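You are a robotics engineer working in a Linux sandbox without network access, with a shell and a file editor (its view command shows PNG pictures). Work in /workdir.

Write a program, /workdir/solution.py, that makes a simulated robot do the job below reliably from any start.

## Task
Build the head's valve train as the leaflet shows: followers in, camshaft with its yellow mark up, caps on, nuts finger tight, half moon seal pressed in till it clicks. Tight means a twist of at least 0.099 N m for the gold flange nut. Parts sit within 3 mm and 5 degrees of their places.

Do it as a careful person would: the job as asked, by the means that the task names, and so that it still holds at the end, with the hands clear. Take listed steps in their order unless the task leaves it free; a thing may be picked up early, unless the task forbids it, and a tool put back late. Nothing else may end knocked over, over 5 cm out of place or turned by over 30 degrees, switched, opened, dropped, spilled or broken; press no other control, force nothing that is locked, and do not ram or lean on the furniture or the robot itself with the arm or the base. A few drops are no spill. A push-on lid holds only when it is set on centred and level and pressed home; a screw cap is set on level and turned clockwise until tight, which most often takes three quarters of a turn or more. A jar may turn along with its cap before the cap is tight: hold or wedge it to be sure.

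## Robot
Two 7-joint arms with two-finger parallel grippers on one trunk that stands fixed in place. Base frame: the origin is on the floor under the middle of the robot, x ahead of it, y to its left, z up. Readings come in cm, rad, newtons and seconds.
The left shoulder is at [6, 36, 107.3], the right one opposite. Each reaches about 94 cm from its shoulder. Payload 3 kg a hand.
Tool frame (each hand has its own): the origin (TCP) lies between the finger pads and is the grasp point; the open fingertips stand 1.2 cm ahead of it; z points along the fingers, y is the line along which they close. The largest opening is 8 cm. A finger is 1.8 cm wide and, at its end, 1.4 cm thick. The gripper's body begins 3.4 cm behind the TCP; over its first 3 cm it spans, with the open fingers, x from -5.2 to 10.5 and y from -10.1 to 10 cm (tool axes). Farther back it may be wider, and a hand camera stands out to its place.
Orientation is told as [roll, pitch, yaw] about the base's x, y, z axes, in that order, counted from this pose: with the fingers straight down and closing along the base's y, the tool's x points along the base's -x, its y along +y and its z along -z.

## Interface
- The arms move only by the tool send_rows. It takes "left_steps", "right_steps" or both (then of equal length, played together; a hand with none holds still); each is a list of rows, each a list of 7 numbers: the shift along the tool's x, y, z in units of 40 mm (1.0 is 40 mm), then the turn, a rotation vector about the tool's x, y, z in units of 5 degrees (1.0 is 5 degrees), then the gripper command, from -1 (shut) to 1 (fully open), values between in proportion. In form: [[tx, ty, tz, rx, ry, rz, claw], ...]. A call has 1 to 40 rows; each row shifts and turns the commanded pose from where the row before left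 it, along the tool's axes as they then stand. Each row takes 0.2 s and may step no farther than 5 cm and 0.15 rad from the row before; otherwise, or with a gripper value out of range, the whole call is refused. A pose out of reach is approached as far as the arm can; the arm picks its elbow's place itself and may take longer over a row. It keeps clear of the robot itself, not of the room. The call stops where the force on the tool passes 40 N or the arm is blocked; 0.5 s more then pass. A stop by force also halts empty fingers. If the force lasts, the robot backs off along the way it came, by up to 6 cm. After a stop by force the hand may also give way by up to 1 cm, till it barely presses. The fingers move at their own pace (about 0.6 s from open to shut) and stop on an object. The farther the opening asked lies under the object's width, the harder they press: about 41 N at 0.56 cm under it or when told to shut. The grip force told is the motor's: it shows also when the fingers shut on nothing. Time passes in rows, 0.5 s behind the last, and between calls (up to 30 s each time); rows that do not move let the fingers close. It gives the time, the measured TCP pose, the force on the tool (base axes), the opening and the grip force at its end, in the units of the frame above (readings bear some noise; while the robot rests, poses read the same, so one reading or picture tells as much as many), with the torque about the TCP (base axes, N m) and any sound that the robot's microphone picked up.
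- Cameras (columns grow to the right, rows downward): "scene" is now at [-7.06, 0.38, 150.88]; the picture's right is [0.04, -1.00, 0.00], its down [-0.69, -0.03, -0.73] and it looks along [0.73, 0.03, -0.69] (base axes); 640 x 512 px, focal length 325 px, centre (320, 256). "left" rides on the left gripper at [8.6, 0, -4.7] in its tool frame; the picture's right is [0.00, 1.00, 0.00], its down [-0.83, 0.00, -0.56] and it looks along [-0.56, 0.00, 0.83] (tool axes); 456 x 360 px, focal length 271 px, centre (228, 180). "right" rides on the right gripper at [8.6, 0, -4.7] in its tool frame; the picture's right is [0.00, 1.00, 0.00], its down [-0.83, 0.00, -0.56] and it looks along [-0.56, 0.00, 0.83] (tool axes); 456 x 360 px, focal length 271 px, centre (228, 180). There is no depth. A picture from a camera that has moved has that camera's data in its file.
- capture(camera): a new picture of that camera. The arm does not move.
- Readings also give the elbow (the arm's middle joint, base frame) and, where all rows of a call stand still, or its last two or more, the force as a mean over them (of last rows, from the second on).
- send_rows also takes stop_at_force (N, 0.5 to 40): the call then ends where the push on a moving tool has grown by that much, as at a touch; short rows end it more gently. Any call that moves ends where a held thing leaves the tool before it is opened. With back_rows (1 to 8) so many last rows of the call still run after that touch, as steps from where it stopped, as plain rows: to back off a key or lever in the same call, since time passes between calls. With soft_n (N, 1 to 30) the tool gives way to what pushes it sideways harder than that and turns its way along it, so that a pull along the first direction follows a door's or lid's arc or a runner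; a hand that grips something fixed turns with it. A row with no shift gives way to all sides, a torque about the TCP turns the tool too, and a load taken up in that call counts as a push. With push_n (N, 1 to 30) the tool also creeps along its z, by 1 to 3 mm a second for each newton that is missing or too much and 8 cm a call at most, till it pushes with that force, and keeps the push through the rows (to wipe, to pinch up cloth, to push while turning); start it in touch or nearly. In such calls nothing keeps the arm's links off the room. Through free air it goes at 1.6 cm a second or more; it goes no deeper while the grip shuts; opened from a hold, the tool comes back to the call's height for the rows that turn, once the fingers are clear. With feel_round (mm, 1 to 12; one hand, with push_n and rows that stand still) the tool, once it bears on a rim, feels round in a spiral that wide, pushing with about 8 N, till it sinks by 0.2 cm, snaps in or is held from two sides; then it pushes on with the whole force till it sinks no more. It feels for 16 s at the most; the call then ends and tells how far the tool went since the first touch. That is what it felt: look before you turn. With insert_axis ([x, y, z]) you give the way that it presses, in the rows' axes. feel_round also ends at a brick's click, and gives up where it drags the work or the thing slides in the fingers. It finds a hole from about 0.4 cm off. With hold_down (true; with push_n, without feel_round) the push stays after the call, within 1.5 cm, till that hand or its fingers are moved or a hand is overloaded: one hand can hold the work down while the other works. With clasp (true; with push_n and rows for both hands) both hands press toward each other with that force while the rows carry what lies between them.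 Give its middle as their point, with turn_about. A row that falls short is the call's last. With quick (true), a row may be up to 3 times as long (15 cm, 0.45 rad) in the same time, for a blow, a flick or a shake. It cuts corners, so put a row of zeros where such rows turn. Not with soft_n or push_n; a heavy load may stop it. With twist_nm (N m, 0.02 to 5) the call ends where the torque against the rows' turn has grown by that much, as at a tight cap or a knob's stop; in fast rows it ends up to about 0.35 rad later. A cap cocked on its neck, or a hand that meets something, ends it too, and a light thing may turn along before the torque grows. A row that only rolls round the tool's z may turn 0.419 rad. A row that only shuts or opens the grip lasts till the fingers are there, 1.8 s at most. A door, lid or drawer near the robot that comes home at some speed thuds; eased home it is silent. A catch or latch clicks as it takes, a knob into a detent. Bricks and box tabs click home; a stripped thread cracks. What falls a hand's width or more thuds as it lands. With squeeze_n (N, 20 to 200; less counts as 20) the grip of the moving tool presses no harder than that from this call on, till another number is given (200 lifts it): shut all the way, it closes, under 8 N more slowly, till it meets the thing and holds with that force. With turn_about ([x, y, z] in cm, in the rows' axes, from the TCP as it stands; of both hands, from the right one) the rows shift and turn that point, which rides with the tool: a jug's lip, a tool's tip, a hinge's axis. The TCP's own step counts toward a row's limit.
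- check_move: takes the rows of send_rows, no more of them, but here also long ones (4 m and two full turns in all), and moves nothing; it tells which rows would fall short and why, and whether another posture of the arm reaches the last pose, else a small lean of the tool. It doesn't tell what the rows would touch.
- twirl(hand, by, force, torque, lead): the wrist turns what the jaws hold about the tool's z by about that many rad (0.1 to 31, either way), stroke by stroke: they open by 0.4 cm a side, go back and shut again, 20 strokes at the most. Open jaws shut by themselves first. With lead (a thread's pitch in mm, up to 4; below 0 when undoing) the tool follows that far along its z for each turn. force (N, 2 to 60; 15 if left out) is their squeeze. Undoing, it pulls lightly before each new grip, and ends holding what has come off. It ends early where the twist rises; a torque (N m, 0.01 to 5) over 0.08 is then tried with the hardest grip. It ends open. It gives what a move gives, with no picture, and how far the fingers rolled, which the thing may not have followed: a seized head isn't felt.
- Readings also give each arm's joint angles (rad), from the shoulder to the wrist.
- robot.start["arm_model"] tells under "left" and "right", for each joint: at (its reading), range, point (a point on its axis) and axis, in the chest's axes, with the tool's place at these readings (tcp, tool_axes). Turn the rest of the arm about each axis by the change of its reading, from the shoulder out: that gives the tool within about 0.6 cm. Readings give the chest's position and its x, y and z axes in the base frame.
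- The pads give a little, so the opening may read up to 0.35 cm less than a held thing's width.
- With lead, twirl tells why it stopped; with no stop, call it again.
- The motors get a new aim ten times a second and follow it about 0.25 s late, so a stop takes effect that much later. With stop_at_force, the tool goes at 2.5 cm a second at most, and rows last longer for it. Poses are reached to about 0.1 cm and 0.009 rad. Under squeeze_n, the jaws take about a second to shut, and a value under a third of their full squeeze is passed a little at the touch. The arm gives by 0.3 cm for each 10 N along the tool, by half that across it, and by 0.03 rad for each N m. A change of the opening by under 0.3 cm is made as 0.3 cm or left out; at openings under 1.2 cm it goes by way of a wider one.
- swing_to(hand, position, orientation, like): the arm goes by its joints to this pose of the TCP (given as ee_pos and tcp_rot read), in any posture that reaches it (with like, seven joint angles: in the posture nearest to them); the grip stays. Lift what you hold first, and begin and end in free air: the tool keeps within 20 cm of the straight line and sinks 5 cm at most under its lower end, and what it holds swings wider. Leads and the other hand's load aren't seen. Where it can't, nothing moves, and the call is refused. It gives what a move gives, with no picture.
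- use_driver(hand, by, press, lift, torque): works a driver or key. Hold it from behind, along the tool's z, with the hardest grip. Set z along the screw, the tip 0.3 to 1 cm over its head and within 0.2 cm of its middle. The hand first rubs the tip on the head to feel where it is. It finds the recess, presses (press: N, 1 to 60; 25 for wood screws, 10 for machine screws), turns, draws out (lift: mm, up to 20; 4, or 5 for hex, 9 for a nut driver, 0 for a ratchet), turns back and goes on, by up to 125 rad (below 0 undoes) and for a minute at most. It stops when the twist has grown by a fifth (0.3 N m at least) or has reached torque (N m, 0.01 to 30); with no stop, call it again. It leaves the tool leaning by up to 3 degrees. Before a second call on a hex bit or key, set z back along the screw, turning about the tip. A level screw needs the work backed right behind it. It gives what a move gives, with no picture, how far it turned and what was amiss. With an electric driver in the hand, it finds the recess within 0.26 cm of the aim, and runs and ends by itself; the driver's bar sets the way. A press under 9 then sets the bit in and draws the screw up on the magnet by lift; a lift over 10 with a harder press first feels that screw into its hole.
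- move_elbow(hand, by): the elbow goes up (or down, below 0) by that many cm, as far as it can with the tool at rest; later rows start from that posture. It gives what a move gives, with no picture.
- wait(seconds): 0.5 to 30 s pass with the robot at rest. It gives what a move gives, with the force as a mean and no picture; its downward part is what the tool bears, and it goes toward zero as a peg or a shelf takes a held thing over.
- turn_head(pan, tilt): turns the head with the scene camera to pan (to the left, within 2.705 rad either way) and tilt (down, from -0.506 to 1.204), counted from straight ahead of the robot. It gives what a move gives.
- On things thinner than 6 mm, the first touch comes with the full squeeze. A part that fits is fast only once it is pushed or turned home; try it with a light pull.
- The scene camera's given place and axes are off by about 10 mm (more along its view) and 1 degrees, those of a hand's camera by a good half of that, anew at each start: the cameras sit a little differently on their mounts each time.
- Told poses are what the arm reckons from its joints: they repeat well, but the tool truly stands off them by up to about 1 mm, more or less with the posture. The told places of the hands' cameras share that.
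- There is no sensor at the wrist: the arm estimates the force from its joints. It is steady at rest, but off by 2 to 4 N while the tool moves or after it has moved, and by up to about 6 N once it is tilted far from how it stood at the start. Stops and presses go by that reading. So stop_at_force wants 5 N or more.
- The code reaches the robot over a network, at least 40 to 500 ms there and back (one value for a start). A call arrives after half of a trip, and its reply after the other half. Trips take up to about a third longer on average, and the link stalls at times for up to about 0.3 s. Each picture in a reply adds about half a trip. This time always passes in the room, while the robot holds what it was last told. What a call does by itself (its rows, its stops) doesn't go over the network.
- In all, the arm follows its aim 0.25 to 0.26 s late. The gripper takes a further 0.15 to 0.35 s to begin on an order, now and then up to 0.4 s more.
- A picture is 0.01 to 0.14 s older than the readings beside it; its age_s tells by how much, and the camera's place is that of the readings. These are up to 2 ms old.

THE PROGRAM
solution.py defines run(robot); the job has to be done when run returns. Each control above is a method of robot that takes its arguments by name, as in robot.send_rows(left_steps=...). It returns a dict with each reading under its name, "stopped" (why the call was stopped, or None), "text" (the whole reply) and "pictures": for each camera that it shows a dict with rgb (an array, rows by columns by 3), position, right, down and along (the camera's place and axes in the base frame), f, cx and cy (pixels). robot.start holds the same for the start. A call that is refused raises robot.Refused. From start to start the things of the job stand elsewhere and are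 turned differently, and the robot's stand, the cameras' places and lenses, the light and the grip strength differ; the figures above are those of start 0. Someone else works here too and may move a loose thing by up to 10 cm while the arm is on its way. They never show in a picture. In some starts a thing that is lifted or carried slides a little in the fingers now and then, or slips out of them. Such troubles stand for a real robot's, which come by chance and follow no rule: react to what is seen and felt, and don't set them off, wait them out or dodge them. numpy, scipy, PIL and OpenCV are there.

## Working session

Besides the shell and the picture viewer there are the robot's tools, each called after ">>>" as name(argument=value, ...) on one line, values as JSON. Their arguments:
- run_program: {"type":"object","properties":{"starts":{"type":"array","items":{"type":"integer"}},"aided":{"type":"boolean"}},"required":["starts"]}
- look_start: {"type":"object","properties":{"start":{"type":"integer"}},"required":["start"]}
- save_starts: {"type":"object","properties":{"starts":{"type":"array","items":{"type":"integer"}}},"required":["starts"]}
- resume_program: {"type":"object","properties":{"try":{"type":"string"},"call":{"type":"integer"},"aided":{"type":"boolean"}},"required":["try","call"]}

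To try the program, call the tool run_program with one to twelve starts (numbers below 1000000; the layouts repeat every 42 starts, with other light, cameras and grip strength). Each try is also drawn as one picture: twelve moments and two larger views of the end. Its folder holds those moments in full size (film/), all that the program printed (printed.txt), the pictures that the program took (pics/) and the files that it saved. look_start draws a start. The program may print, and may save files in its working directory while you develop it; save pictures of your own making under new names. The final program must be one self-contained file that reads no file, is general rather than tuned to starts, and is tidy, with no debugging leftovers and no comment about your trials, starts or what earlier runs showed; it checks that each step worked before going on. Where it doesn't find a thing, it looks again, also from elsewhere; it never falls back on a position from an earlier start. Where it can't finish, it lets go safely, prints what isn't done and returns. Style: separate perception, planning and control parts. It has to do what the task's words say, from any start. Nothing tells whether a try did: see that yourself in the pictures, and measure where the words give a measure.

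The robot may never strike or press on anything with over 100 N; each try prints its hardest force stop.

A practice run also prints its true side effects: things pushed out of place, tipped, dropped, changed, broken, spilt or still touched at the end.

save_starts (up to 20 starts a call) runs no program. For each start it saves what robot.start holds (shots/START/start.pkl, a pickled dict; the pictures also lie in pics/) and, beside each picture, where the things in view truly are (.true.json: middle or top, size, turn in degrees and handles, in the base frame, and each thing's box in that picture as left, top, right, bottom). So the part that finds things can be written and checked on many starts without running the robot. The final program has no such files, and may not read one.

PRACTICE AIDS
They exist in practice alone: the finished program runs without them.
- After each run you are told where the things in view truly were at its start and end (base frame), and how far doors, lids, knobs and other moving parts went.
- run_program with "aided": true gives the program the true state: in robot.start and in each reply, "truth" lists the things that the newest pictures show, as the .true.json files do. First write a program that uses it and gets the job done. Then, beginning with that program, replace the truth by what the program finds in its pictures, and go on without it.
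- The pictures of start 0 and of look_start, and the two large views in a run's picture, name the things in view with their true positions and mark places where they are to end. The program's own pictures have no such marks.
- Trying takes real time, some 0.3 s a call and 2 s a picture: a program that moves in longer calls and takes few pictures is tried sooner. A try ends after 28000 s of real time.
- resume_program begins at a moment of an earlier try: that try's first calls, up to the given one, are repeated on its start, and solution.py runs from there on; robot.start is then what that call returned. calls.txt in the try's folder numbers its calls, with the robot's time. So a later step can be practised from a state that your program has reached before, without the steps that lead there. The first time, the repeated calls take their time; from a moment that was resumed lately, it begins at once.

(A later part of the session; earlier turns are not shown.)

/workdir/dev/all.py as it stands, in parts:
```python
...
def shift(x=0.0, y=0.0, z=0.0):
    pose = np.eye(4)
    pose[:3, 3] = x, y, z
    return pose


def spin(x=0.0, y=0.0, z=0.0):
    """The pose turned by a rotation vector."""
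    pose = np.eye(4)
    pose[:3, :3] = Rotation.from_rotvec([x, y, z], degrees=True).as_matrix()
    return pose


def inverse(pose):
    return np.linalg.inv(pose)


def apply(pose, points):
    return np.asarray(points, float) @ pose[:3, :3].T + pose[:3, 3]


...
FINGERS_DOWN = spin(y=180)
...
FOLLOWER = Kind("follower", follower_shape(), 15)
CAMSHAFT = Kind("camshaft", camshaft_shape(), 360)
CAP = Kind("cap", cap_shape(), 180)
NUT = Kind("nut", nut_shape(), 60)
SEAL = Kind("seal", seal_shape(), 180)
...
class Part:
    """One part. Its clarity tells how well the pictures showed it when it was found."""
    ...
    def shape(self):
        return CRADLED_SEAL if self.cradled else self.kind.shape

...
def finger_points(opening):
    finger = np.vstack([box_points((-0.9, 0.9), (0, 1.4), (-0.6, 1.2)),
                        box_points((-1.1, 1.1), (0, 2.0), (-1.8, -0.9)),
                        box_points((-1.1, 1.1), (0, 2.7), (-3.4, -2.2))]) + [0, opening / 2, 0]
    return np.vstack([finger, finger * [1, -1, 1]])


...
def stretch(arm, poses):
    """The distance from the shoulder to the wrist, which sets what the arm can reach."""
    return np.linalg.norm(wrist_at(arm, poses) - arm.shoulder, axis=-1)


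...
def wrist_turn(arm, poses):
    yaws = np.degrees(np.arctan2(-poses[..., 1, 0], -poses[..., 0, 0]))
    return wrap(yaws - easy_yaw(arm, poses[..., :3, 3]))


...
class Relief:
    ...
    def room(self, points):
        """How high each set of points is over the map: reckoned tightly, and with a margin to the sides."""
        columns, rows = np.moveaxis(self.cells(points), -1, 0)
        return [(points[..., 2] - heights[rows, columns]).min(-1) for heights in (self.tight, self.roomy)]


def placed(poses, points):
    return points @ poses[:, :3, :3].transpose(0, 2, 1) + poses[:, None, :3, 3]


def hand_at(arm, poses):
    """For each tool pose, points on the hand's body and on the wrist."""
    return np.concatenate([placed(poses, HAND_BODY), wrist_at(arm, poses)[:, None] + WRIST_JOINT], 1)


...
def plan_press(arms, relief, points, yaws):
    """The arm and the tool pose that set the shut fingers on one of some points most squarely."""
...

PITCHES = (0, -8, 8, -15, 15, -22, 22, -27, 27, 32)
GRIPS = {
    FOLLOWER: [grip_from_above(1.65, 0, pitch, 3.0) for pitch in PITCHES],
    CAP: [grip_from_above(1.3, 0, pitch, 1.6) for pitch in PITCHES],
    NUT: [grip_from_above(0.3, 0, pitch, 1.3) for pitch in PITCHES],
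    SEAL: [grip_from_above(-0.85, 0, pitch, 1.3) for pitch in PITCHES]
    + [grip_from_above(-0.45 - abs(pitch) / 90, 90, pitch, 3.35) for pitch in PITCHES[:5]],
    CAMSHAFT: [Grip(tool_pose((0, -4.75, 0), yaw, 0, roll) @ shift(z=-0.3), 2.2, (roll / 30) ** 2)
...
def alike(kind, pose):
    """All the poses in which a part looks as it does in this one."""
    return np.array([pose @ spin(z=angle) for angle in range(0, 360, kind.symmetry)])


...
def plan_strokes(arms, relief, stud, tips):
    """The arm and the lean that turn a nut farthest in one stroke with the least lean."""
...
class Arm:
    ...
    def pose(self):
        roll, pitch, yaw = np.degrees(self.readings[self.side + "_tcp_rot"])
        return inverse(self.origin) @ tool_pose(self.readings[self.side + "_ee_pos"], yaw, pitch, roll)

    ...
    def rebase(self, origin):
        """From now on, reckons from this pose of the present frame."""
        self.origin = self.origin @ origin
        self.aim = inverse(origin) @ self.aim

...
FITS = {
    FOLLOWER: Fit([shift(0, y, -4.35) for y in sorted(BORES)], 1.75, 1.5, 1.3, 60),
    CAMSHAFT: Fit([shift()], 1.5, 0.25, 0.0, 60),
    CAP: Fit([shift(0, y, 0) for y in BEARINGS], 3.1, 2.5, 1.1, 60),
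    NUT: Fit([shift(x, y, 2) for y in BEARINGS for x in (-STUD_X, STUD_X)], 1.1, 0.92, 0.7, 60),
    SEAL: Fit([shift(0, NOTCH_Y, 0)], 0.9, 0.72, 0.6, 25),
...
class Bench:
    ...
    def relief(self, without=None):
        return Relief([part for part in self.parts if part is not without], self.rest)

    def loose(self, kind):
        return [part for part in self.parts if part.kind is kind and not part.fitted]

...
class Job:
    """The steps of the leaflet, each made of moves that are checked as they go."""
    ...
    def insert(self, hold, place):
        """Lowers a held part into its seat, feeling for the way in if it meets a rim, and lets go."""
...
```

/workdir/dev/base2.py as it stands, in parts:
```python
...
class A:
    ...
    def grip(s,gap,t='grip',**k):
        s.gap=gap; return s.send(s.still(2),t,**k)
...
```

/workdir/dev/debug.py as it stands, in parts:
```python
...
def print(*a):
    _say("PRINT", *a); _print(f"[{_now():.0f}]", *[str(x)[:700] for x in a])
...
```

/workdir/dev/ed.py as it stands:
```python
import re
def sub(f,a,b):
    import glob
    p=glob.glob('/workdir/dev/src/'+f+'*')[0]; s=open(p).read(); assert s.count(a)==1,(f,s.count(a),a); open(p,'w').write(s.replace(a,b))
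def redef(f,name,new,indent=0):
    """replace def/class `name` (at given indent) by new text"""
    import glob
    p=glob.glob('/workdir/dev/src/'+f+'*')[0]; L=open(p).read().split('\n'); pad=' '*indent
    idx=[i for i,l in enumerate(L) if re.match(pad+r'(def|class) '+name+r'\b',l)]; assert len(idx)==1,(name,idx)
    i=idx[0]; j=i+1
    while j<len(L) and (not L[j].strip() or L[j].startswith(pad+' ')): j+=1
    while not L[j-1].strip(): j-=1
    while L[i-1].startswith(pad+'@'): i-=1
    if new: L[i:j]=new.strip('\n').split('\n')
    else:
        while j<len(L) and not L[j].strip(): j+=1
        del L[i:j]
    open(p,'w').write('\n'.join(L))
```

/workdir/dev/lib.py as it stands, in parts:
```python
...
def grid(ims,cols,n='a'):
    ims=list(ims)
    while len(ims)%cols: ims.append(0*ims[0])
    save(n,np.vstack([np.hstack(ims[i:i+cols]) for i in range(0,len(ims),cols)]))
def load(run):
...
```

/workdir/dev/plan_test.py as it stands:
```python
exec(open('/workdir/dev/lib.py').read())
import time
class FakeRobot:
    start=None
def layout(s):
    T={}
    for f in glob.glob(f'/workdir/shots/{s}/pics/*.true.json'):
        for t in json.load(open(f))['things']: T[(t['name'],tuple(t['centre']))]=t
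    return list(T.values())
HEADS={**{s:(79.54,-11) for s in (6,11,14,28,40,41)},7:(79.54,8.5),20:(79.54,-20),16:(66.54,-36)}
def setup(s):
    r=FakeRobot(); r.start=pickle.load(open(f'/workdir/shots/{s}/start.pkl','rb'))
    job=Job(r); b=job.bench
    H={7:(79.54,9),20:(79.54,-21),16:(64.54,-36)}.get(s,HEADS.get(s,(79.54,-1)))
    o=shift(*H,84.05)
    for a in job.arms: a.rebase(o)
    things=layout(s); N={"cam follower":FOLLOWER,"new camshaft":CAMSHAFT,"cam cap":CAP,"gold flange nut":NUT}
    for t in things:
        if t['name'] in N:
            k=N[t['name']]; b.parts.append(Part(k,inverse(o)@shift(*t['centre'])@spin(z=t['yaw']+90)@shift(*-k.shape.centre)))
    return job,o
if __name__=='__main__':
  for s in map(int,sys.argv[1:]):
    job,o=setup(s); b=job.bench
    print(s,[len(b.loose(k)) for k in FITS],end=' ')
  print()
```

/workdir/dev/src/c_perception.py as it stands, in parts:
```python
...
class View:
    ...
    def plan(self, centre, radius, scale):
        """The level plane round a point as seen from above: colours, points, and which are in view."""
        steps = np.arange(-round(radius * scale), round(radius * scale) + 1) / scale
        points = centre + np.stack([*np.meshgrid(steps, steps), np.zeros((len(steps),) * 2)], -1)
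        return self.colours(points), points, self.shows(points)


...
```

```bash
cd /workdir; grep -v "likeness\|calib " runs/024_start0/log.txt | cut -c1-230 | sed -n '18,200p'
```

```text
[   43.5]  > calibrate left
[   53.9]    look 7 left (-7.42 3.70 14.31 | 153.1 35.0 -0.3)
[   56.6]    look 8 left (-2.06 -0.31 16.23 | -172.0 14.9 -0.2)
[   59.6]    look 9 left (-5.07 -1.69 14.37 | -126.7 35.1 0.3)
[   63.1]    look 10 left (-4.26 2.05 15.55 | -76.5 15.0 15.0)
[   66.1]    look 11 left (-3.30 6.23 15.68 | -26.6 4.8 14.9)
[   70.2]    look 12 left (-0.22 10.15 15.54 | 23.1 15.3 -14.9)
[   75.1]    #35 left 3 {'squeeze_n': 20} (-0.21 10.15 15.58 | 23.5 15.3 -14.9) gap 0.0 F [-0.6, 0.7, -0.5] |  
[   78.2]    > press (-5.78 5.08 0.44 | -179.6 0.0 -180.0) [0.900, -0.900] 6
[   82.9]      #38 left 19 {'stop_at_force': 6} (-5.76 5.09 0.50 | 0.1 -0.0 0.0) gap 0.0 F [-0.5, 1.4, -1.0] | stopped in row 14 (left hand): the force on the tool changed by as muc 
[   84.2]    < press [0.060, time: 82.9
left_ee_pos: [73.66, 3.78, 85.27]
left_tcp_rot: [0.0, 0.0, -0.002]
left_ft_force: [-0.5, 1.4, -1.0]
left_ft_t] cpu 0.0
[   84.2]  > search follower
[   84.2]    > survey follower -7 23
[   89.5]      look 13 left (-7.03 12.39 5.28 | -90.1 42.2 -0.3)
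[   89.5]  > search camshaft
[   89.5]    > survey camshaft -15 -1
[   94.2]      look 14 left (-20.33 -10.22 5.80 | -120.1 42.0 -0.2)
[   94.2]  > search cap
[   94.2]    > survey cap -4 -26
[  107.6]      look 15 left (-13.19 -20.72 5.29 | 150.1 42.2 0.2)
[  107.6]  > search nut
[  107.6]    > survey nut -14 -26
[  111.6]      look 16 left (-23.24 -20.62 5.31 | 149.9 42.0 -0.2)
[  111.6]  > fit follower (0.00 -12.15 -4.35 | 0.0 0.0 0.0)
[  111.6]    > plan [follower(-14.96 22.41 -11.37 | 14.2 0.0 0.0), follower(-14.41 28.70 -11.45 | 14.2 0.0 0.0), follower(-8.90 21.80 -11.17 | 14.2 0.0 0.0), follower(-2.91 21.31 -11.30 | 14.2 0.0 0.0), follower(-8.35 28.10 -11.34
[  111.6]    < plan [follower(-14.96 22.41 -11.37 | 14.2 0.0 0.0), Leg[right take(-14.96 22.41 -8.33 | 29.2 -15.0 0.0) leave(0.00 -12.15 -0.01 | 90.0 -15.0 0.0) last=True w=3.0 cost=0.71]] cpu 0.3
[  111.6]    > measure follower(-14.96 22.41 -11.37 | 14.2 0.0 0.0) right (-14.96 22.41 -8.33 | -150.8 15.0 -180.0)
[  123.5]      look 17 right (-15.00 22.42 0.74 | 29.2 -14.8 0.1)
[  125.2]      look 18 right (-14.87 22.37 -4.80 | 29.2 -15.2 -0.2)
[  125.2]    > plan [follower(-14.84 22.42 -11.14 | 28.3 0.0 0.0)] (0.00 -12.15 -3.05 | 0.0 0.0 0.0)
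[  125.2]    < plan [follower(-14.84 22.42 -11.14 | 28.3 0.0 0.0), Leg[right take(-14.84 22.42 -8.10 | 28.3 -15.0 0.0) leave(0.00 -12.15 -0.01 | 90.0 -15.0 0.0) last=True w=3.0 cost=0.74]] cpu 0.1
[  125.2]    > grasp follower(-14.84 22.42 -11.14 | 28.3 0.0 0.0) Leg[right take(-14.84 22.42 -8.10 | 28.3 -15.0 0.0) leave(0.00 -12.15 -0.01 | 90.0 -15.0 0.0) last=True w=3.0 cost=0.74]
[  130.2]      #55 right 5 {'stop_at_force': 9} (-14.81 22.42 -8.04 | 28.2 -14.7 0.1) gap 4.3 F [1.2, -2.0, -0.7] |  
[  132.4]      #56 right 3 {'squeeze_n': 60} (-14.81 22.41 -8.04 | 28.2 -14.7 0.1) gap 2.89 F [0.9, -2.5, -0.4] |  
[  132.4]    < grasp (0.82 0.00 2.99 | 180.0 -15.0 180.0) cpu 0.0
[  132.4]    look 19 right (-14.81 22.41 -8.04 | 28.2 -14.7 0.1)
[  132.4]    > seen (0.71 -0.00 3.02 | 180.0 -15.0 180.0) view19 1
[  132.4]    < seen [(0.54 0.09 3.12 | 180.0 -15.0 180.0), 0.345] cpu 0.0
[  134.5]    > insert <<run_path>.Hold object at 0x7f3e3d5ea120> (-0.00 -12.15 -3.05 | 90.0 0.0 0.0)
[  140.6]      look 20 right (0.08 -12.28 1.35 | 89.9 -15.2 -0.1)
[  140.6]      > seen (0.54 0.09 3.12 | 180.0 -15.0 180.0) view20 1
[  140.6]      < seen [(0.67 0.05 3.08 | 180.0 -14.9 180.0), 0.446] cpu 0.0
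[  140.6]      > seen (0.54 0.09 3.12 | 180.0 -15.0 180.0) view20 2.500
[  140.6]      < seen [(1.72 0.07 2.51 | 180.0 -16.9 180.0), 0.260] cpu 0.0
[  144.2]      #62 right 7 {'stop_at_force': 6} (-0.00 -12.14 0.02 | 90.2 -14.9 -0.1) gap 2.89 F [0.7, -2.1, 0.1] |  
[  147.4]    > push_down follower(-0.00 -12.15 -4.35 | 90.0 0.0 0.0) (0.00 -12.15 -4.35 | 0.0 0.0 0.0) right
[  147.4]      look 21 right (-0.01 -12.13 4.54 | 90.2 -14.9 -0.1)
[  147.4]      > height_over_seat follower(-0.00 -12.15 -4.35 | 90.0 0.0 0.0) (0.00 -12.15 -4.35 | 0.0 0.0 0.0) view21
[  147.4]      < height_over_seat -0.159 cpu 0.0
[  147.4]  > fit follower (0.00 -6.85 -4.35 | 0.0 0.0 0.0)
[  147.4]    > plan [follower(-14.41 28.70 -11.45 | 14.2 0.0 0.0), follower(-8.90 21.80 -11.17 | 14.2 0.0 0.0), follower(-2.91 21.31 -11.30 | 14.2 0.0 0.0), follower(-8.35 28.10 -11.34 | 14.2 0.0 0.0), follower(-2.31 27.56 -11.39 
[  147.4]    < plan [follower(-14.41 28.70 -11.45 | 14.2 0.0 0.0), Leg[left take(-14.41 28.70 -8.60 | -45.8 -0.0 0.0) leave(-20.00 17.50 -9.20 | -60.0 -0.0 0.0) last=False w=3.0 cost=0.58]] cpu 2.2
[  147.4]    > measure follower(-14.41 28.70 -11.45 | 14.2 0.0 0.0) left (-14.41 28.70 -8.60 | 134.2 0.0 180.0)
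[  157.3]      look 22 left (-14.33 28.64 0.41 | -45.7 0.1 -0.1)
[  159.1]      look 23 left (-14.41 28.72 -5.11 | -45.7 0.1 -0.1)
[  159.1]    > plan [follower(-14.18 28.41 -11.19 | 21.2 0.0 0.0)] (0.00 -6.85 -3.05 | 0.0 0.0 0.0)
[  159.1]    < plan [follower(-14.18 28.41 -11.19 | 21.2 0.0 0.0), Leg[left take(-14.18 28.41 -8.34 | -53.8 -0.0 0.0) leave(-20.00 17.50 -9.20 | -60.0 -0.0 0.0) last=False w=3.0 cost=0.56]] cpu 2.3
[  159.1]    > grasp follower(-14.18 28.41 -11.19 | 21.2 0.0 0.0) Leg[left take(-14.18 28.41 -8.34 | -53.8 -0.0 0.0) leave(-20.00 17.50 -9.20 | -60.0 -0.0 0.0) last=False w=3.0 cost=0.56]
[  166.5]      #73 left 5 {'stop_at_force': 9} (-14.16 28.41 -8.28 | -53.5 0.2 -0.1) gap 4.18 F [-0.6, 1.6, -0.9] |  
[  168.2]      #74 left 3 {'squeeze_n': 60} (-14.16 28.40 -8.28 | -53.9 0.2 -0.1) gap 2.89 F [-0.4, 1.4, -1.0] |  
[  168.2]    < grasp (0.03 0.00 2.91 | 180.0 0.0 180.0) cpu 0.0
[  168.2]    look 24 left (-14.16 28.40 -8.28 | -53.9 0.2 -0.1)
[  168.2]    > seen (0.02 0.00 2.91 | -180.0 0.0 -180.0) view24 1
[  168.2]    < seen [(-0.05 -0.01 2.91 | -180.0 1.3 -180.0), 0.502] cpu 0.0
[  170.2]    > set_down <<run_path>.Hold object at 0x7f3e3d5ced50> (-20.00 17.50 -12.05 | -60.0 0.0 0.0)
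[  173.1]      look 25 left (-19.97 17.46 -6.90 | -60.1 -0.0 0.2)
[  173.1]      > seen (-0.05 -0.01 2.91 | -180.0 1.3 -180.0) view25 1
[  173.1]      < seen [(-0.01 -0.01 2.90 | -180.0 1.0 -180.0), 0.592] cpu 0.0
[  173.1]      > seen (-0.05 -0.01 2.91 | -180.0 1.3 -180.0) view25 2.500
[  173.1]      < seen [(-0.05 -0.01 2.92 | -180.0 1.1 -180.0), 0.595] cpu 0.0
[  177.9]      #80 left 13 {'stop_at_force': 6} (-19.96 17.47 -9.29 | -60.1 -0.0 0.2) gap 2.89 F [0.0, 1.7, -0.2] | stopped in row 13 (left hand): the force on the tool changed by as muc 
[  181.1]    > plan [follower(-19.96 17.49 -12.20 | -60.1 0.0 0.2), follower(-8.90 21.80 -11.17 | 14.2 0.0 0.0), follower(-2.91 21.31 -11.30 | 14.2 0.0 0.0), follower(-8.35 28.10 -11.34 | 14.2 0.0 0.0), follower(-2.31 27.56 -11.39
[  181.1]    < plan [follower(-19.96 17.49 -12.20 | -60.1 0.0 0.2), Leg[right take(-19.97 17.48 -9.35 | 89.9 -0.1 -0.2) leave(0.00 -6.85 -0.20 | 90.0 -0.0 0.0) last=True w=3.0 cost=0.35]] cpu 0.4
[  181.1]    > measure follower(-19.96 17.49 -12.20 | -60.1 0.0 0.2) right (-19.97 17.48 -9.35 | -90.1 0.1 -179.8)
[  189.7]      look 26 right (-20.11 17.53 -0.39 | 90.1 -0.1 -0.3)
[  191.8]      look 27 right (-20.10 17.53 -5.83 | 90.0 -0.1 -0.3)
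[  191.8]    > plan [follower(-20.09 17.67 -12.16 | -60.1 0.0 0.2)] (0.00 -6.85 -3.05 | 0.0 0.0 0.0)
[  191.8]    < plan [follower(-20.09 17.67 -12.16 | -60.1 0.0 0.2), Leg[right take(-20.10 17.66 -9.31 | 89.9 -0.1 -0.2) leave(0.00 -6.85 -0.20 | 90.0 -0.0 0.0) last=True w=3.0 cost=0.35]] cpu 0.1
[  191.8]    > grasp follower(-20.09 17.67 -12.16 | -60.1 0.0 0.2) Leg[right take(-20.10 17.66 -9.31 | 89.9 -0.1 -0.2) leave(0.00 -6.85 -0.20 | 90.0 -0.0 0.0) last=True w=3.0 cost=0.35]
[  196.9]      #90 right 5 {'stop_at_force': 9} (-20.17 17.69 -9.28 | 89.9 -0.1 -0.3) gap 4.3 F [0.8, -0.3, 0.4] |  
[  198.5]      #91 right 3 {'squeeze_n': 60} (-20.17 17.68 -9.30 | 89.9 -0.1 -0.3) gap 2.89 F [0.6, 0.0, 0.4] |  
[  198.5]    < grasp (0.02 0.00 2.87 | 180.0 0.0 180.0) cpu 0.0
[  198.5]    look 28 right (-20.17 17.68 -9.30 | 89.9 -0.1 -0.3)
[  198.5]    > seen (0.03 0.00 2.87 | 180.0 0.0 180.0) view28 1
[  198.5]    < seen [(-0.13 0.06 2.94 | -180.0 0.9 -180.0), 0.514] cpu 0.1
[  200.6]    > insert <<run_path>.Hold object at 0x7f3e3d5ced50> (0.00 -6.85 -3.05 | 90.0 0.0 0.0)
[  206.3]      look 29 right (0.06 -6.85 1.25 | 90.1 -0.1 0.2)
[  206.3]      > seen (-0.13 0.06 2.94 | -180.0 0.9 -180.0) view29 1
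[  206.3]      < seen [(-0.02 0.04 2.90 | -180.0 0.4 -180.0), 0.556] cpu 0.0
[  206.3]      > seen (-0.13 0.06 2.94 | -180.0 0.9 -180.0) view29 2.500
[  206.3]      < seen [(-0.00 0.04 2.88 | -180.0 0.4 -180.0), 0.553] cpu 0.0
[  210.0]      #97 right 7 {'stop_at_force': 6} (0.04 -6.76 -0.03 | 90.0 -0.5 -0.4) gap 2.89 F [0.5, -2.9, 3.7] |  
[  212.9]    > push_down follower(0.00 -6.85 -4.35 | 90.0 0.0 0.0) (0.00 -6.85 -4.35 | 0.0 0.0 0.0) right
[  212.9]      look 30 right (0.08 -6.76 4.27 | 90.0 -0.5 -0.4)
[  212.9]      > height_over_seat follower(0.00 -6.85 -4.35 | 90.0 0.0 0.0) (0.00 -6.85 -4.35 | 0.0 0.0 0.0) view30
[  212.9]      < height_over_seat -0.129 cpu 0.0
[  212.9]  > fit follower (0.00 -2.65 -4.35 | 0.0 0.0 0.0)
[  212.9]    > plan [follower(-8.90 21.80 -11.17 | 14.2 0.0 0.0), follower(-2.91 21.31 -11.30 | 14.2 0.0 0.0), follower(-8.35 28.10 -11.34 | 14.2 0.0 0.0), follower(-2.31 27.56 -11.39 | 14.2 0.0 0.0)] (0.00 -2.65 -3.05 | 0.0 0.0 0
[  212.9]    < plan [follower(-8.35 28.10 -11.34 | 14.2 0.0 0.0), Leg[left take(-8.35 28.10 -8.49 | -75.8 -0.0 0.0) leave(-20.00 17.50 -9.20 | -60.0 -0.0 0.0) last=False w=3.0 cost=0.93]] cpu 2.0
[  212.9]    > measure follower(-8.35 28.10 -11.34 | 14.2 0.0 0.0) left (-8.35 28.10 -8.49 | 104.2 0.0 180.0)
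[  224.7]      look 31 left (-8.33 28.12 0.61 | -75.8 -0.2 -0.0)
[  228.8]      look 32 left (-8.32 28.14 -4.94 | -75.8 -0.2 -0.0)
[  228.8]    > plan [follower(-8.27 27.86 -11.17 | 21.2 0.0 0.0)] (0.00 -2.65 -3.05 | 0.0 0.0 0.0)
[  228.8]    < plan [follower(-8.27 27.86 -11.17 | 21.2 0.0 0.0), Leg[left take(-8.27 27.86 -8.32 | -83.8 -0.0 0.0) leave(-20.00 17.50 -9.20 | -60.0 -0.0 0.0) last=False w=3.0 cost=0.94]] cpu 2.2
[  228.8]    > grasp follower(-8.27 27.86 -11.17 | 21.2 0.0 0.0) Leg[left take(-8.27 27.86 -8.32 | -83.8 -0.0 0.0) leave(-20.00 17.50 -9.20 | -60.0 -0.0 0.0) last=False w=3.0 cost=0.94]
[  238.9]      #108 left 5 {'stop_at_force': 9} (-8.29 27.87 -8.30 | -84.1 0.1 0.1) gap 4.3 F [-0.4, 0.8, -1.0] |  
[  240.6]      #109 left 3 {'squeeze_n': 60} (-8.30 27.86 -8.31 | -84.1 0.1 0.1) gap 2.89 F [-0.3, 1.0, -0.9] |  
[  240.6]    < grasp (-0.01 0.00 2.87 | 180.0 0.0 180.0) cpu 0.0
[  240.6]    look 33 left (-8.30 27.86 -8.31 | -84.1 0.1 0.1)
[  240.6]    > seen (-0.02 -0.00 2.87 | 180.0 0.0 180.0) view33 1
[  240.6]    < seen [(-0.06 -0.01 2.86 | 180.0 0.9 180.0), 0.561] cpu 0.0
[  242.7]    > set_down <<run_path>.Hold object at 0x7f3e3ca05ba0> (-20.00 17.50 -12.05 | -60.0 0.0 0.0)
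[  245.9]      look 34 left (-20.03 17.48 -6.98 | -59.9 0.0 -0.1)
[  245.9]      > seen (-0.06 -0.01 2.86 | 180.0 0.9 180.0) view34 1
[  245.9]      < seen [(-0.11 -0.01 2.88 | -180.0 1.0 -180.0), 0.595] cpu 0.0
[  245.9]      > seen (-0.06 -0.01 2.86 | 180.0 0.9 180.0) view34 2.500
[  245.9]      < seen [(-0.13 -0.01 2.89 | -180.0 0.9 -180.0), 0.601] cpu 0.0
[  250.9]      #115 left 14 {'stop_at_force': 6} (-20.01 17.52 -9.31 | -59.9 -0.0 0.0) gap 2.89 F [-1.2, 0.7, -0.2] | stopped in row 13 (left hand): the force on the tool changed by as muc 
[  254.0]    > plan [follower(-8.90 21.80 -11.17 | 14.2 0.0 0.0), follower(-2.91 21.31 -11.30 | 14.2 0.0 0.0), follower(-20.00 17.50 -12.17 | -59.9 0.0 0.0), follower(-2.31 27.56 -11.39 | 14.2 0.0 0.0)] (0.00 -2.65 -3.05 | 0.0 0.0
[  254.0]    < plan [follower(-20.00 17.50 -12.17 | -59.9 0.0 0.0), Leg[right take(-20.00 17.50 -9.21 | 105.1 -8.0 0.0) leave(0.00 -2.65 -0.09 | 90.0 -8.0 0.0) last=True w=3.0 cost=0.67]] cpu 0.3
[  254.0]    > measure follower(-20.00 17.50 -12.17 | -59.9 0.0 0.0) right (-20.00 17.50 -9.21 | -74.9 8.0 180.0)
[  262.6]      look 35 right (-20.03 17.53 -0.17 | 105.2 -8.0 -0.2)
[  264.3]      look 36 right (-20.00 17.54 -5.66 | 105.2 -8.0 -0.2)
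[  264.3]    > plan [follower(-20.13 17.63 -12.16 | -59.9 0.0 0.0)] (0.00 -2.65 -3.05 | 0.0 0.0 0.0)
[  264.3]    < plan [follower(-20.13 17.63 -12.16 | -59.9 0.0 0.0), Leg[right take(-20.13 17.63 -9.19 | 105.1 -8.0 0.0) leave(0.00 -2.65 -0.09 | 90.0 -8.0 0.0) last=True w=3.0 cost=0.67]] cpu 0.1
[  264.3]    > grasp follower(-20.13 17.63 -12.16 | -59.9 0.0 0.0) Leg[right take(-20.13 17.63 -9.19 | 105.1 -8.0 0.0) leave(0.00 -2.65 -0.09 | 90.0 -8.0 0.0) last=True w=3.0 cost=0.67]
[  269.3]      #125 right 5 {'stop_at_force': 9} (-20.17 17.63 -9.19 | 104.7 -7.9 -0.2) gap 4.3 F [1.0, -1.5, 1.5] |  
[  271.0]      #126 right 3 {'squeeze_n': 60} (-20.18 17.63 -9.20 | 104.7 -7.9 -0.2) gap 2.89 F [0.9, -1.6, 1.5] |  
[  271.0]    < grasp (0.43 0.00 2.93 | 180.0 -8.0 180.0) cpu 0.0
[  271.0]    look 37 right (-20.18 17.63 -9.20 | 104.7 -7.9 -0.2)
[  271.0]    > seen (0.49 -0.00 2.92 | -180.0 -8.0 -180.0) view37 1
[  271.0]    < seen [(0.60 0.04 2.88 | -180.0 -8.9 -180.0), 0.452] cpu 0.0
[  273.0]    > insert <<run_path>.Hold object at 0x7f3e3ca05ba0> (0.00 -2.65 -3.05 | 90.0 0.0 0.0)
[  278.7]      look 38 right (-0.02 -2.62 1.33 | 90.2 -8.0 -0.1)
[  278.7]      > seen (0.60 0.04 2.88 | -180.0 -8.9 -180.0) view38 1
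[  278.7]      < seen [(0.26 0.05 3.02 | -180.0 -6.8 -180.0), 0.494] cpu 0.0
[  278.7]      > seen (0.60 0.04 2.88 | -180.0 -8.9 -180.0) view38 2.500
[  278.7]      < seen [(0.30 0.05 3.01 | -180.0 -7.2 -180.0), 0.489] cpu 0.0
[  282.4]      #132 right 7 {'stop_at_force': 6} (0.04 -2.84 0.30 | 90.1 -5.7 0.2) gap 2.89 F [1.7, 0.2, 2.4] | stopped in row 7 (right hand): the force on the tool changed by as muc 
[  289.1]      #133 right 3 {'push_n': 6, 'feel_round': 3, 'insert_axis': [0.09883836273068015, -0.0039804033902751165, 0.9950955403585977]} (0.08 -2.47 -0.79 | 90.0 -6.6 0.4) gap 2.89 F [1.5, -0.9, 1.5] | stopped in row 3 (right 
[  292.2]    > push_down follower(0.00 -2.65 -4.35 | 90.0 0.0 0.0) (0.00 -2.65 -4.35 | 0.0 0.0 0.0) right
[  292.2]      look 39 right (0.04 -2.46 3.74 | 90.0 -6.6 0.4)
[  292.2]      > height_over_seat follower(0.00 -2.65 -4.35 | 90.0 0.0 0.0) (0.00 -2.65 -4.35 | 0.0 0.0 0.0) view39
[  292.2]      < height_over_seat -0.118 cpu 0.0
[  292.2]  > fit follower (0.00 2.65 -4.35 | 0.0 0.0 0.0)
[  292.2]    > plan [follower(-8.90 21.80 -11.17 | 14.2 0.0 0.0), follower(-2.91 21.31 -11.30 | 14.2 0.0 0.0), follower(-2.31 27.56 -11.39 | 14.2 0.0 0.0)] (0.00 2.65 -3.05 | 0.0 0.0 0.0)
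[  292.2]  PRINT stopped: no way to bring a follower to its place
[  302.7]  PRINT not done: 3 x follower
[  302.7]  PRINT not done: 1 x camshaft
[  302.7]  PRINT not done: 3 x cap
[  302.7]  PRINT not done: 6 x nut
[  302.7]  PRINT not done: 1 x seal
[  302.7]  END cpu 38.480471998
```

```bash
cd /workdir; cat > /tmp/t1.py <<'E'
exec(open('/workdir/dev/plan_test.py').read().split("if __name__")[0])
job,o=setup(0); b=job.bench
rel=b.relief()
for y in (2.65,-2.65,6.85,12.15):
  for arm in job.arms:
    for g in GRIPS[FOLLOWER]:
        goal=shift(0,y,-4.35+1.3)
        poses=alike(FOLLOWER,goal)@g.pose
        st=stretch(arm,poses); tr=wrist_turn(arm,poses)
        br=rel.room(hand_at(arm,poses))[0]; fr=rel.room(placed(poses,finger_points(3.7)))[0]
        ok=(np.abs(tr)<152)&(br>0)&(fr>0)
        e=Rotation.from_matrix((g.pose@FINGERS_DOWN)[:3,:3]).as_euler('ZYX',degrees=True)
        if ok.any():
            i=np.where(ok)[0][st[ok].argmin()]
            print(y,arm.side,round(e[1]),'yaw',i*15,'st',st[i].round(1),'room',br[i].round(2),fr[i].round(2), 'n ok',ok.sum())
E
python /tmp/t1.py
```

```text
2.65 left 0 yaw 270 st 72.4 room 1.2 0.85 n ok 1
2.65 left -8 yaw 270 st 71.3 room 0.61 1.15 n ok 1
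2.65 right 0 yaw 90 st 73.9 room 0.1 0.85 n ok 1
2.65 right 8 yaw 90 st 75.2 room 1.86 1.15 n ok 1
2.65 right 15 yaw 90 st 76.5 room 0.7 1.15 n ok 1
-2.65 left 0 yaw 270 st 74.8 room 1.4 0.85 n ok 1
-2.65 left 8 yaw 270 st 76.2 room 1.86 1.15 n ok 1
-2.65 left 15 yaw 270 st 77.5 room 1.5 1.15 n ok 1
-2.65 right 0 yaw 90 st 71.6 room 1.2 0.85 n ok 1
-2.65 right -8 yaw 90 st 70.5 room 0.61 1.15 n ok 1
6.85 left 0 yaw 270 st 70.7 room 0.1 0.85 n ok 1
6.85 left 8 yaw 270 st 71.9 room 1.86 1.15 n ok 1
6.85 left 15 yaw 270 st 73.0 room 0.7 1.15 n ok 1
6.85 right 0 yaw 90 st 75.9 room 0.1 0.85 n ok 1
6.85 right -8 yaw 90 st 74.5 room 0.61 1.15 n ok 1
12.15 left 0 yaw 270 st 68.9 room 0.1 0.85 n ok 1
12.15 left -8 yaw 270 st 68.0 room 1.7 0.85 n ok 1
12.15 left -15 yaw 270 st 67.4 room 2.22 0.85 n ok 1
12.15 left -22 yaw 270 st 66.9 room 2.47 0.85 n ok 1
12.15 left -27 yaw 270 st 66.6 room 2.22 0.85 n ok 1
12.15 right 0 yaw 90 st 78.6 room 0.1 0.85 n ok 1
12.15 right 8 yaw 90 st 80.2 room 1.86 0.85 n ok 1
12.15 right 15 yaw 90 st 81.7 room 2.38 0.85 n ok 1
12.15 right 22 yaw 90 st 83.2 room 2.47 0.85 n ok 1
12.15 right 27 yaw 90 st 84.3 room 2.22 0.85 n ok 1
12.15 right 32 yaw 90 st 85.5 room 1.94 1.15 n ok 1
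```

```bash
cd /workdir; cat > /tmp/t2.py <<'E'
exec(open('/workdir/dev/lib.py').read())
L=load(24)
ims=[]
for i in (19,20,21,37,38,39):
    v=L['V'][i]; im=(255*(v.rgb/255)**.7).astype(np.uint8); ims.append(im)
grid(ims,3)
E
python /tmp/t2.py
```

```text
(no output)
```

View /workdir/view/a.png

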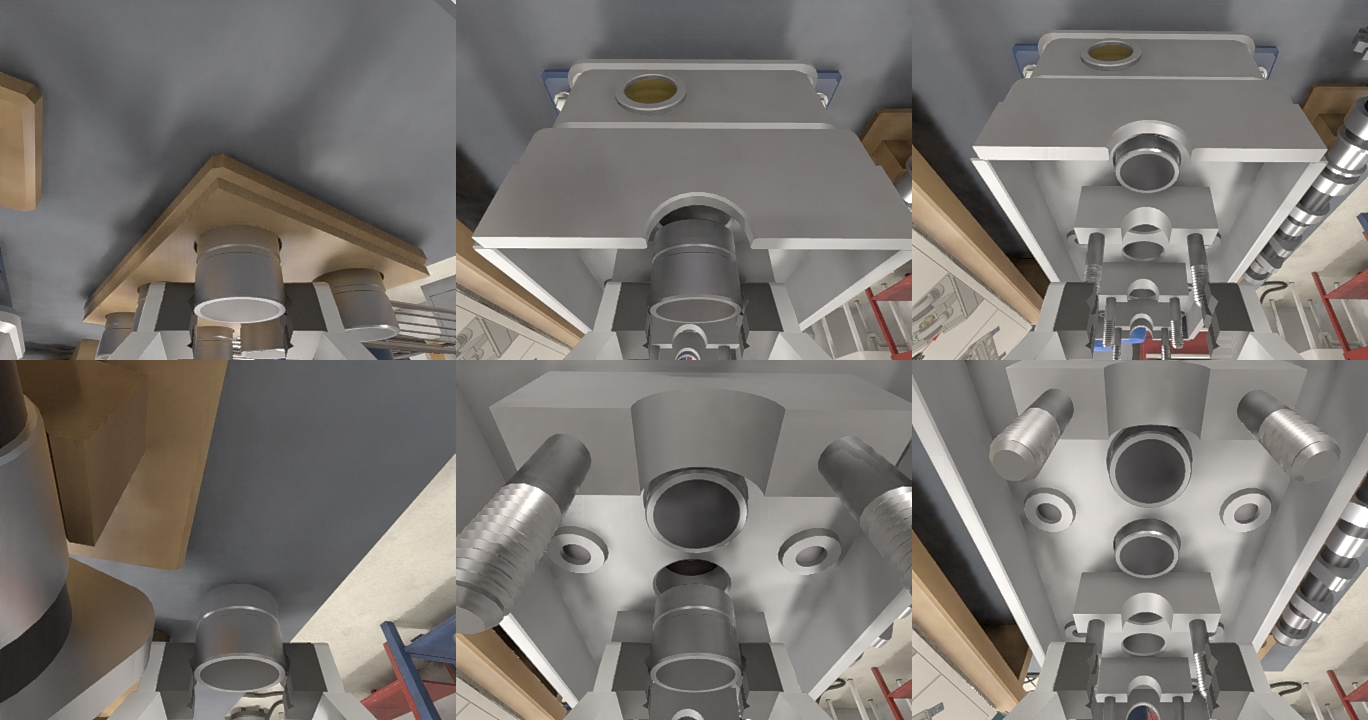

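```bash
cd /workdir; cat > dev/plan_test.py <<'E'
exec(open('/workdir/dev/lib.py').read())
import time
class FakeRobot:
    start=None
def layout(s):
    T={}
    for f in glob.glob(f'/workdir/shots/{s}/pics/*.true.json'):
        for t in json.load(open(f))['things']: T[(t['name'],tuple(t['centre']))]=t
    return list(T.values())
HEADS={**{s:(79.54,-11) for s in (6,11,14,28,40,41)},7:(79.54,9),20:(79.54,-21),16:(64.54,-36)}
def setup(s):
    r=FakeRobot(); r.start=pickle.load(open(f'/workdir/shots/{s}/start.pkl','rb'))
    job=Job(r); b=job.bench
    o=shift(*HEADS.get(s,(79.54,-1)),84.05)
    for a in job.arms: a.rebase(o)
    things=layout(s); N={"cam follower":FOLLOWER,"new camshaft":CAMSHAFT,"cam cap":CAP,"gold flange nut":NUT}
    for t in things:
        if t['name'] in N:
            k=N[t['name']]; b.parts.append(Part(k,inverse(o)@shift(*t['centre'])@spin(z=t['yaw']+90)@shift(*-k.shape.centre)))
    b.rest=b.loose(CAMSHAFT)[0].pose if b.loose(CAMSHAFT) else None
    caps=sorted(b.loose(CAP),key=lambda p:p.pose[0,3])
    if len(caps)==3:
        d=caps[2].pose[:3,3]-caps[0].pose[:3,3]; d/=np.linalg.norm(d); c=caps[1].pose[:3,3]+11.1*d
        job.seal=Part(SEAL,shift(c[0],c[1],-9.47)@spin(z=np.degrees(np.arctan2(d[1],d[0]))+90),cradled=True)
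    # fake bare spots
    sc=4; m=np.zeros((361,361),np.uint8); px=lambda p:np.round((np.array(p)[...,:2]+45)*sc).astype(np.int32)
    cv2.rectangle(m,tuple(px([-23,-45]).tolist()),tuple(px([12,33]).tolist()),1,-1)
    for kinds,pad in (((FOLLOWER,),3.6),((CAP,NUT),3.0)):
        pts=np.array([p.centre for p in b.parts if p.kind in kinds]+([job.seal.centre] if CAP in kinds and len(caps)==3 else []))
        if len(pts)>2:
            (cx,cy),(w,h),a=cv2.minAreaRect(pts[:,:2].astype(np.float32)); cv2.fillConvexPoly(m,px(cv2.boxPoints(((cx,cy),(w+2*pad,h+2*pad),a))),0)
    if b.rest is not None: cv2.fillConvexPoly(m,px(apply(b.rest,[[-3.6,-17,0],[3.6,-17,0],[3.6,14,0],[-3.6,14,0]])),0)
    cv2.rectangle(m,tuple(px([-9,-17]).tolist()),tuple(px([9,17]).tolist()),0,-1)
    room=cv2.distanceTransform(m,cv2.DIST_L2,5)/sc; yy,xx=np.nonzero(room>1.5)
    job.spots=np.c_[xx/sc-45,yy/sc-45,room[yy,xx]]
    return job,o
def _t(T):
    e=Rotation.from_matrix((T@FINGERS_DOWN)[:3,:3]).as_euler("ZYX",degrees=True); return f"({T[0,3]:.1f} {T[1,3]:.1f}|{e[0]:.0f} {e[1]:.0f} {e[2]:.0f})"
def simulate(s,verbose):
    global bare_spots
    job,o=setup(s); b=job.bench; bare_spots=lambda v:job.spots
    out=[]
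    for kind,fit in FITS.items():
        if kind is SEAL: b.parts.append(job.seal)
        line=''
        for seat in fit.seats:
            goal=shift(z=fit.let_go)@seat
            for n in range(4):
                try: part,leg=job.plan(b.loose(kind),goal)
                except (Trouble,ValueError) as t: line+=' XX'; 
                else:
                    if verbose: print(kind.name,leg.arm.side,_t(leg.take),_t(leg.leave),leg.last,round(leg.cost,2),stretch(leg.arm,np.array([leg.take,leg.leave])).round(1),leg.grip.width)
                    line+=f" {leg.arm.side[0]}{leg.cost:.1f}"+('' if leg.last else '>')
                    part.cradled=False; part.pose=leg.leave@inverse(leg.grip.pose)
                    if not leg.last: continue
                    part.pose=shift(z=-fit.let_go)@part.pose; part.fitted=True
                    if kind is NUT:
                        try: st=plan_strokes(job.arms,b.relief(part),part.pose[:3,3],2.4); line+=f"[{st.arm.side[0]}{st.pitch}/{st.sweep}]"
                        except Trouble: line+='[XX]'
                    if kind is SEAL:
                        try: a,p=plan_press(job.arms,b.relief(),[part.pose[:3,3]+[0,.25,0]],(90,-90)); line+=f"[{a.side[0]}{_t(p)}]"
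                        except Trouble: line+='[XX]'
                break
        out.append(kind.name[:3]+line)
    print(s,' | '.join(out),flush=True)
if __name__=='__main__':
    for s in [int(a) for a in sys.argv[1:] if a!='v']: simulate(s,'v' in sys.argv)
E
python - <<'E'
import sys; sys.path.insert(0,'/workdir/dev')
from ed import *
sub('e_','PITCHES = (0, -8, 8, -15, 15, -22, 22, -27, 27, 32)','PITCHES = (0, -5, 5, -8, 8, -11, 11, -15, 15, -19, 19, -23, 23, -27, 27, 32)')
sub('e_','for pitch in PITCHES[:5]]','for pitch in PITCHES[:9]]')
E
time python dev/plan_test.py 0 v; python dev/plan_test.py 1 2 3 4 5 6 7 > /tmp/p1 & python dev/plan_test.py 8 9 10 11 14 16 20 > /tmp/p2; wait; cat /tmp/p1 /tmp/p2
```

```text
follower right (-14.9 22.3|25 -15 0) (0.0 -12.2|90 -15 0) True 0.73 [69.7 66.9] 3.0
follower left (-14.4 28.5|-50 -0 0) (-20.8 17.0|-60 -0 0) False 0.91 [52.  49.1] 3.0
follower right (-20.8 17.0|90 -0 0) (0.0 -6.8|90 -0 0) True 0.39 [66.3 70. ] 3.0
follower left (-8.4 27.9|-80 -0 0) (-20.8 17.0|-60 -0 0) False 1.27 [57.9 49.1] 3.0
follower right (-20.8 17.0|105 -8 -0) (0.0 -2.6|90 -8 0) True 0.71 [65.1 70.5] 3.0
follower left (-9.0 21.8|-65 -11 0) (0.0 2.6|-90 -11 0) True 1.08 [56.4 70.9] 3.0
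follower left (-3.0 21.2|-65 -0 -0) (0.0 6.8|-90 -0 0) True 1.52 [64.3 70.7] 3.0
follower left (-2.4 27.4|55 -5 0) (0.0 12.2|-90 -5 0) True 0.32 [63.1 68.3] 3.0
camshaft right (-15.1 -3.3|90 -0 -20) (-0.1 -4.8|90 -0 -20) True 1.44 [53.7 64.9] 2.2
cap right (-9.0 -26.6|88 -11 0) (0.0 0.0|0 -11 0) True 0.46 [56.9 69.2] 1.6
cap right (-4.4 -26.8|88 -23 0) (0.0 9.5|0 -23 0) True 2.36 [61.3 70.9] 1.6
cap right (0.2 -26.9|88 -0 0) (0.0 -9.5|0 -0 0) True 0.2 [66.3 69. ] 1.6
nut right (-18.1 -21.9|58 -5 0) (-2.4 0.0|60 -5 0) True 0.07 [48.6 69. ] 1.3
nut right (-18.2 -26.4|58 19 0) (2.4 0.0|180 19 0) True 0.97 [53.2 69.1] 1.3
nut right (-13.6 -26.5|58 19 0) (-2.4 9.5|180 19 0) True 1.11 [57.6 69.8] 1.3
nut left (-13.5 -22.0|178 32 0) (2.4 9.5|180 32 0) True 3.6 [70.5 63.1] 1.3
nut right (-18.3 -30.9|58 -0 0) (-2.4 -9.5|60 -0 0) True 0.03 [48.2 66.8] 1.3
nut right (-13.7 -31.0|58 -8 -0) (2.4 -9.5|60 -8 0) True 0.16 [51.2 69.2] 1.3
0 fol r0.7 l0.9> r0.4 l1.3> r0.7 l1.1 l1.5 l0.3 | cam r1.4 | cap r0.5 r2.4 r0.2 | nut r0.1[r0/240] r1.0[r-20/60] r1.1[l0/240] l3.6[l-15/120] r0.0[r0/240] r0.2[r-10/120] | sea XX
1 fol r0.4 l0.6> r0.5 l0.8> r0.7 l1.1 l0.8 l0.3 | cam l1.7 | cap r0.5 r2.3 r0.2 | nut r0.1[r0/240] r1.0[r-20/60] r1.1[l0/240] l2.6[l-15/120] r0.0[r0/240] r0.2[r-10/120] | sea XX
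2 fol l0.2> r0.1 l0.4> r0.4 l0.9> r0.7 l1.1 l1.5 l0.4 | cam r0.3 | cap r0.5 r2.3 r0.2 | nut r0.1[r0/240] r1.0[r-20/60] r1.1[l0/240] r0.5> l0.4[l-15/120] r0.0[r0/240] r0.2[r-10/120] | sea XX
3 fol r0.7 l0.6> r0.4 l1.0> r0.7 l1.1 l1.5 l0.9 | cam r0.3 | cap r0.5 r2.4 r0.3 | nut r0.1[r0/240] r1.0[r-20/60] r1.1[l0/240] l2.2[l-15/120] r0.0[r0/240] r0.2[r-10/120] | sea XX
4 fol r1.4 l0.5> r0.4 l0.9> r0.7 l1.1 l0.8 l0.4 | cam r0.3 | cap r0.5 r2.4 r0.3 | nut r0.1[r0/240] r1.0[r-20/60] r1.1[l0/240] l2.4[l-15/120] r0.0[r0/240] r0.2[r-10/120] | sea XX
5 fol r0.4 l1.1> r0.4 l1.4> r0.7 l1.1 l0.8 l0.3 | cam r0.3 | cap r0.5 r2.4 r0.2 | nut r0.1[r0/240] r1.0[r-20/60] r1.1[l0/240] l1.2[l-15/120] r0.0[r0/240] r0.2[r-10/120] | sea r2.8> l0.1[l(-0.0 15.3|-90 -0 0)]
6 fol r0.7 r2.3 l0.4> r0.1 l1.2> r0.3 l2.8> r0.6 XX | cam r0.3 | cap r0.2 r0.5 r0.2 | nut r0.0[r0/240] r0.2[r-10/120] r0.1[r0/240] r1.0[r-20/60] r0.0[r0/240] r0.1[r0/240] | sea XX
7 fol l1.4> r0.8 l1.0 l0.7 l0.2 l0.4 l0.3 | cam r1.4 | cap l2.4 r3.3> l2.1 r0.5 | nut l0.1[l0/240] l0.3[l-10/120] l0.1[l0/240] l0.1[l0/240] r0.1[r0/240] r1.2[r-20/60] | sea XX
8 fol r1.2 l0.4> r0.4 l0.7> r0.7 l1.8 l1.7 l0.8 | cam l1.4 | cap r0.5 r2.4 r0.5 | nut r0.1[r0/240] r1.0[r-20/60] r1.1[l0/240] r0.5> l0.4[l-15/120] r0.0[r0/240] r0.2[r-10/120] | sea XX
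9 fol r2.0 l0.5> r0.4 l0.8> r0.7 l1.1 l1.7 l0.5 | cam r1.5 | cap r0.5 r2.4 r0.2 | nut r0.1[r0/240] r1.0[r-20/60] r1.1[l0/240] r0.5> l0.4[l-15/120] r0.0[r0/240] r0.2[r-10/120] | sea XX
10 fol l0.2> r0.1 l0.4> r0.4 l1.0> r0.7 l1.1 l2.0 l0.4 | cam r0.3 | cap r0.5 r2.4 r0.2 | nut r0.1[r0/240] r1.0[r-20/60] r1.1[l0/240] r0.5> l0.4[l-15/120] r0.0[r0/240] r0.2[r-10/120] | sea XX
11 fol r0.2 r0.5 r1.8 l0.3> r0.3 l0.8> r0.6 l1.9 | cam r0.9 | cap r0.2 r0.5 r0.4 | nut r0.0[r0/240] r0.2[r-10/120] r0.1[r0/240] r1.0[r-20/60] r0.1[r0/240] r0.1[r0/240] | sea XX
14 fol r0.7 l0.2> r0.1 l1.0> r0.1 l1.2> r0.3 l2.1> r0.6 XX | cam r0.3 | cap r0.2 r0.5 r0.2 | nut r0.0[r0/240] r0.2[r-10/120] r0.1[r0/240] r1.0[r-20/60] r0.0[r0/240] r0.0[r0/240] | sea XX
16 fol r0.2 r0.2 r0.4 r1.6 r1.4 r1.9 | cam r1.6 | cap r0.2 r0.2 r0.2 | nut r0.0[r0/240] r0.1[r0/240] r0.0[r0/240] r0.0[r0/240] r0.1[r0/240] r0.1[r0/240] | sea r0.5> r0.2[r(-0.0 15.3|90 -0 0)]
20 fol r0.1 r0.7 l0.8> r0.1 l1.3> r0.1 XX XX | cam r1.5 | cap r0.2 r0.2 r0.2 | nut r0.0[r0/240] r0.0[r0/240] r0.0[r0/240] r0.2[r-10/120] r0.1[r0/240] r0.1[r0/240] | sea XX
real	0m23.788s
user	0m23.853s
sys	0m0.088s
```

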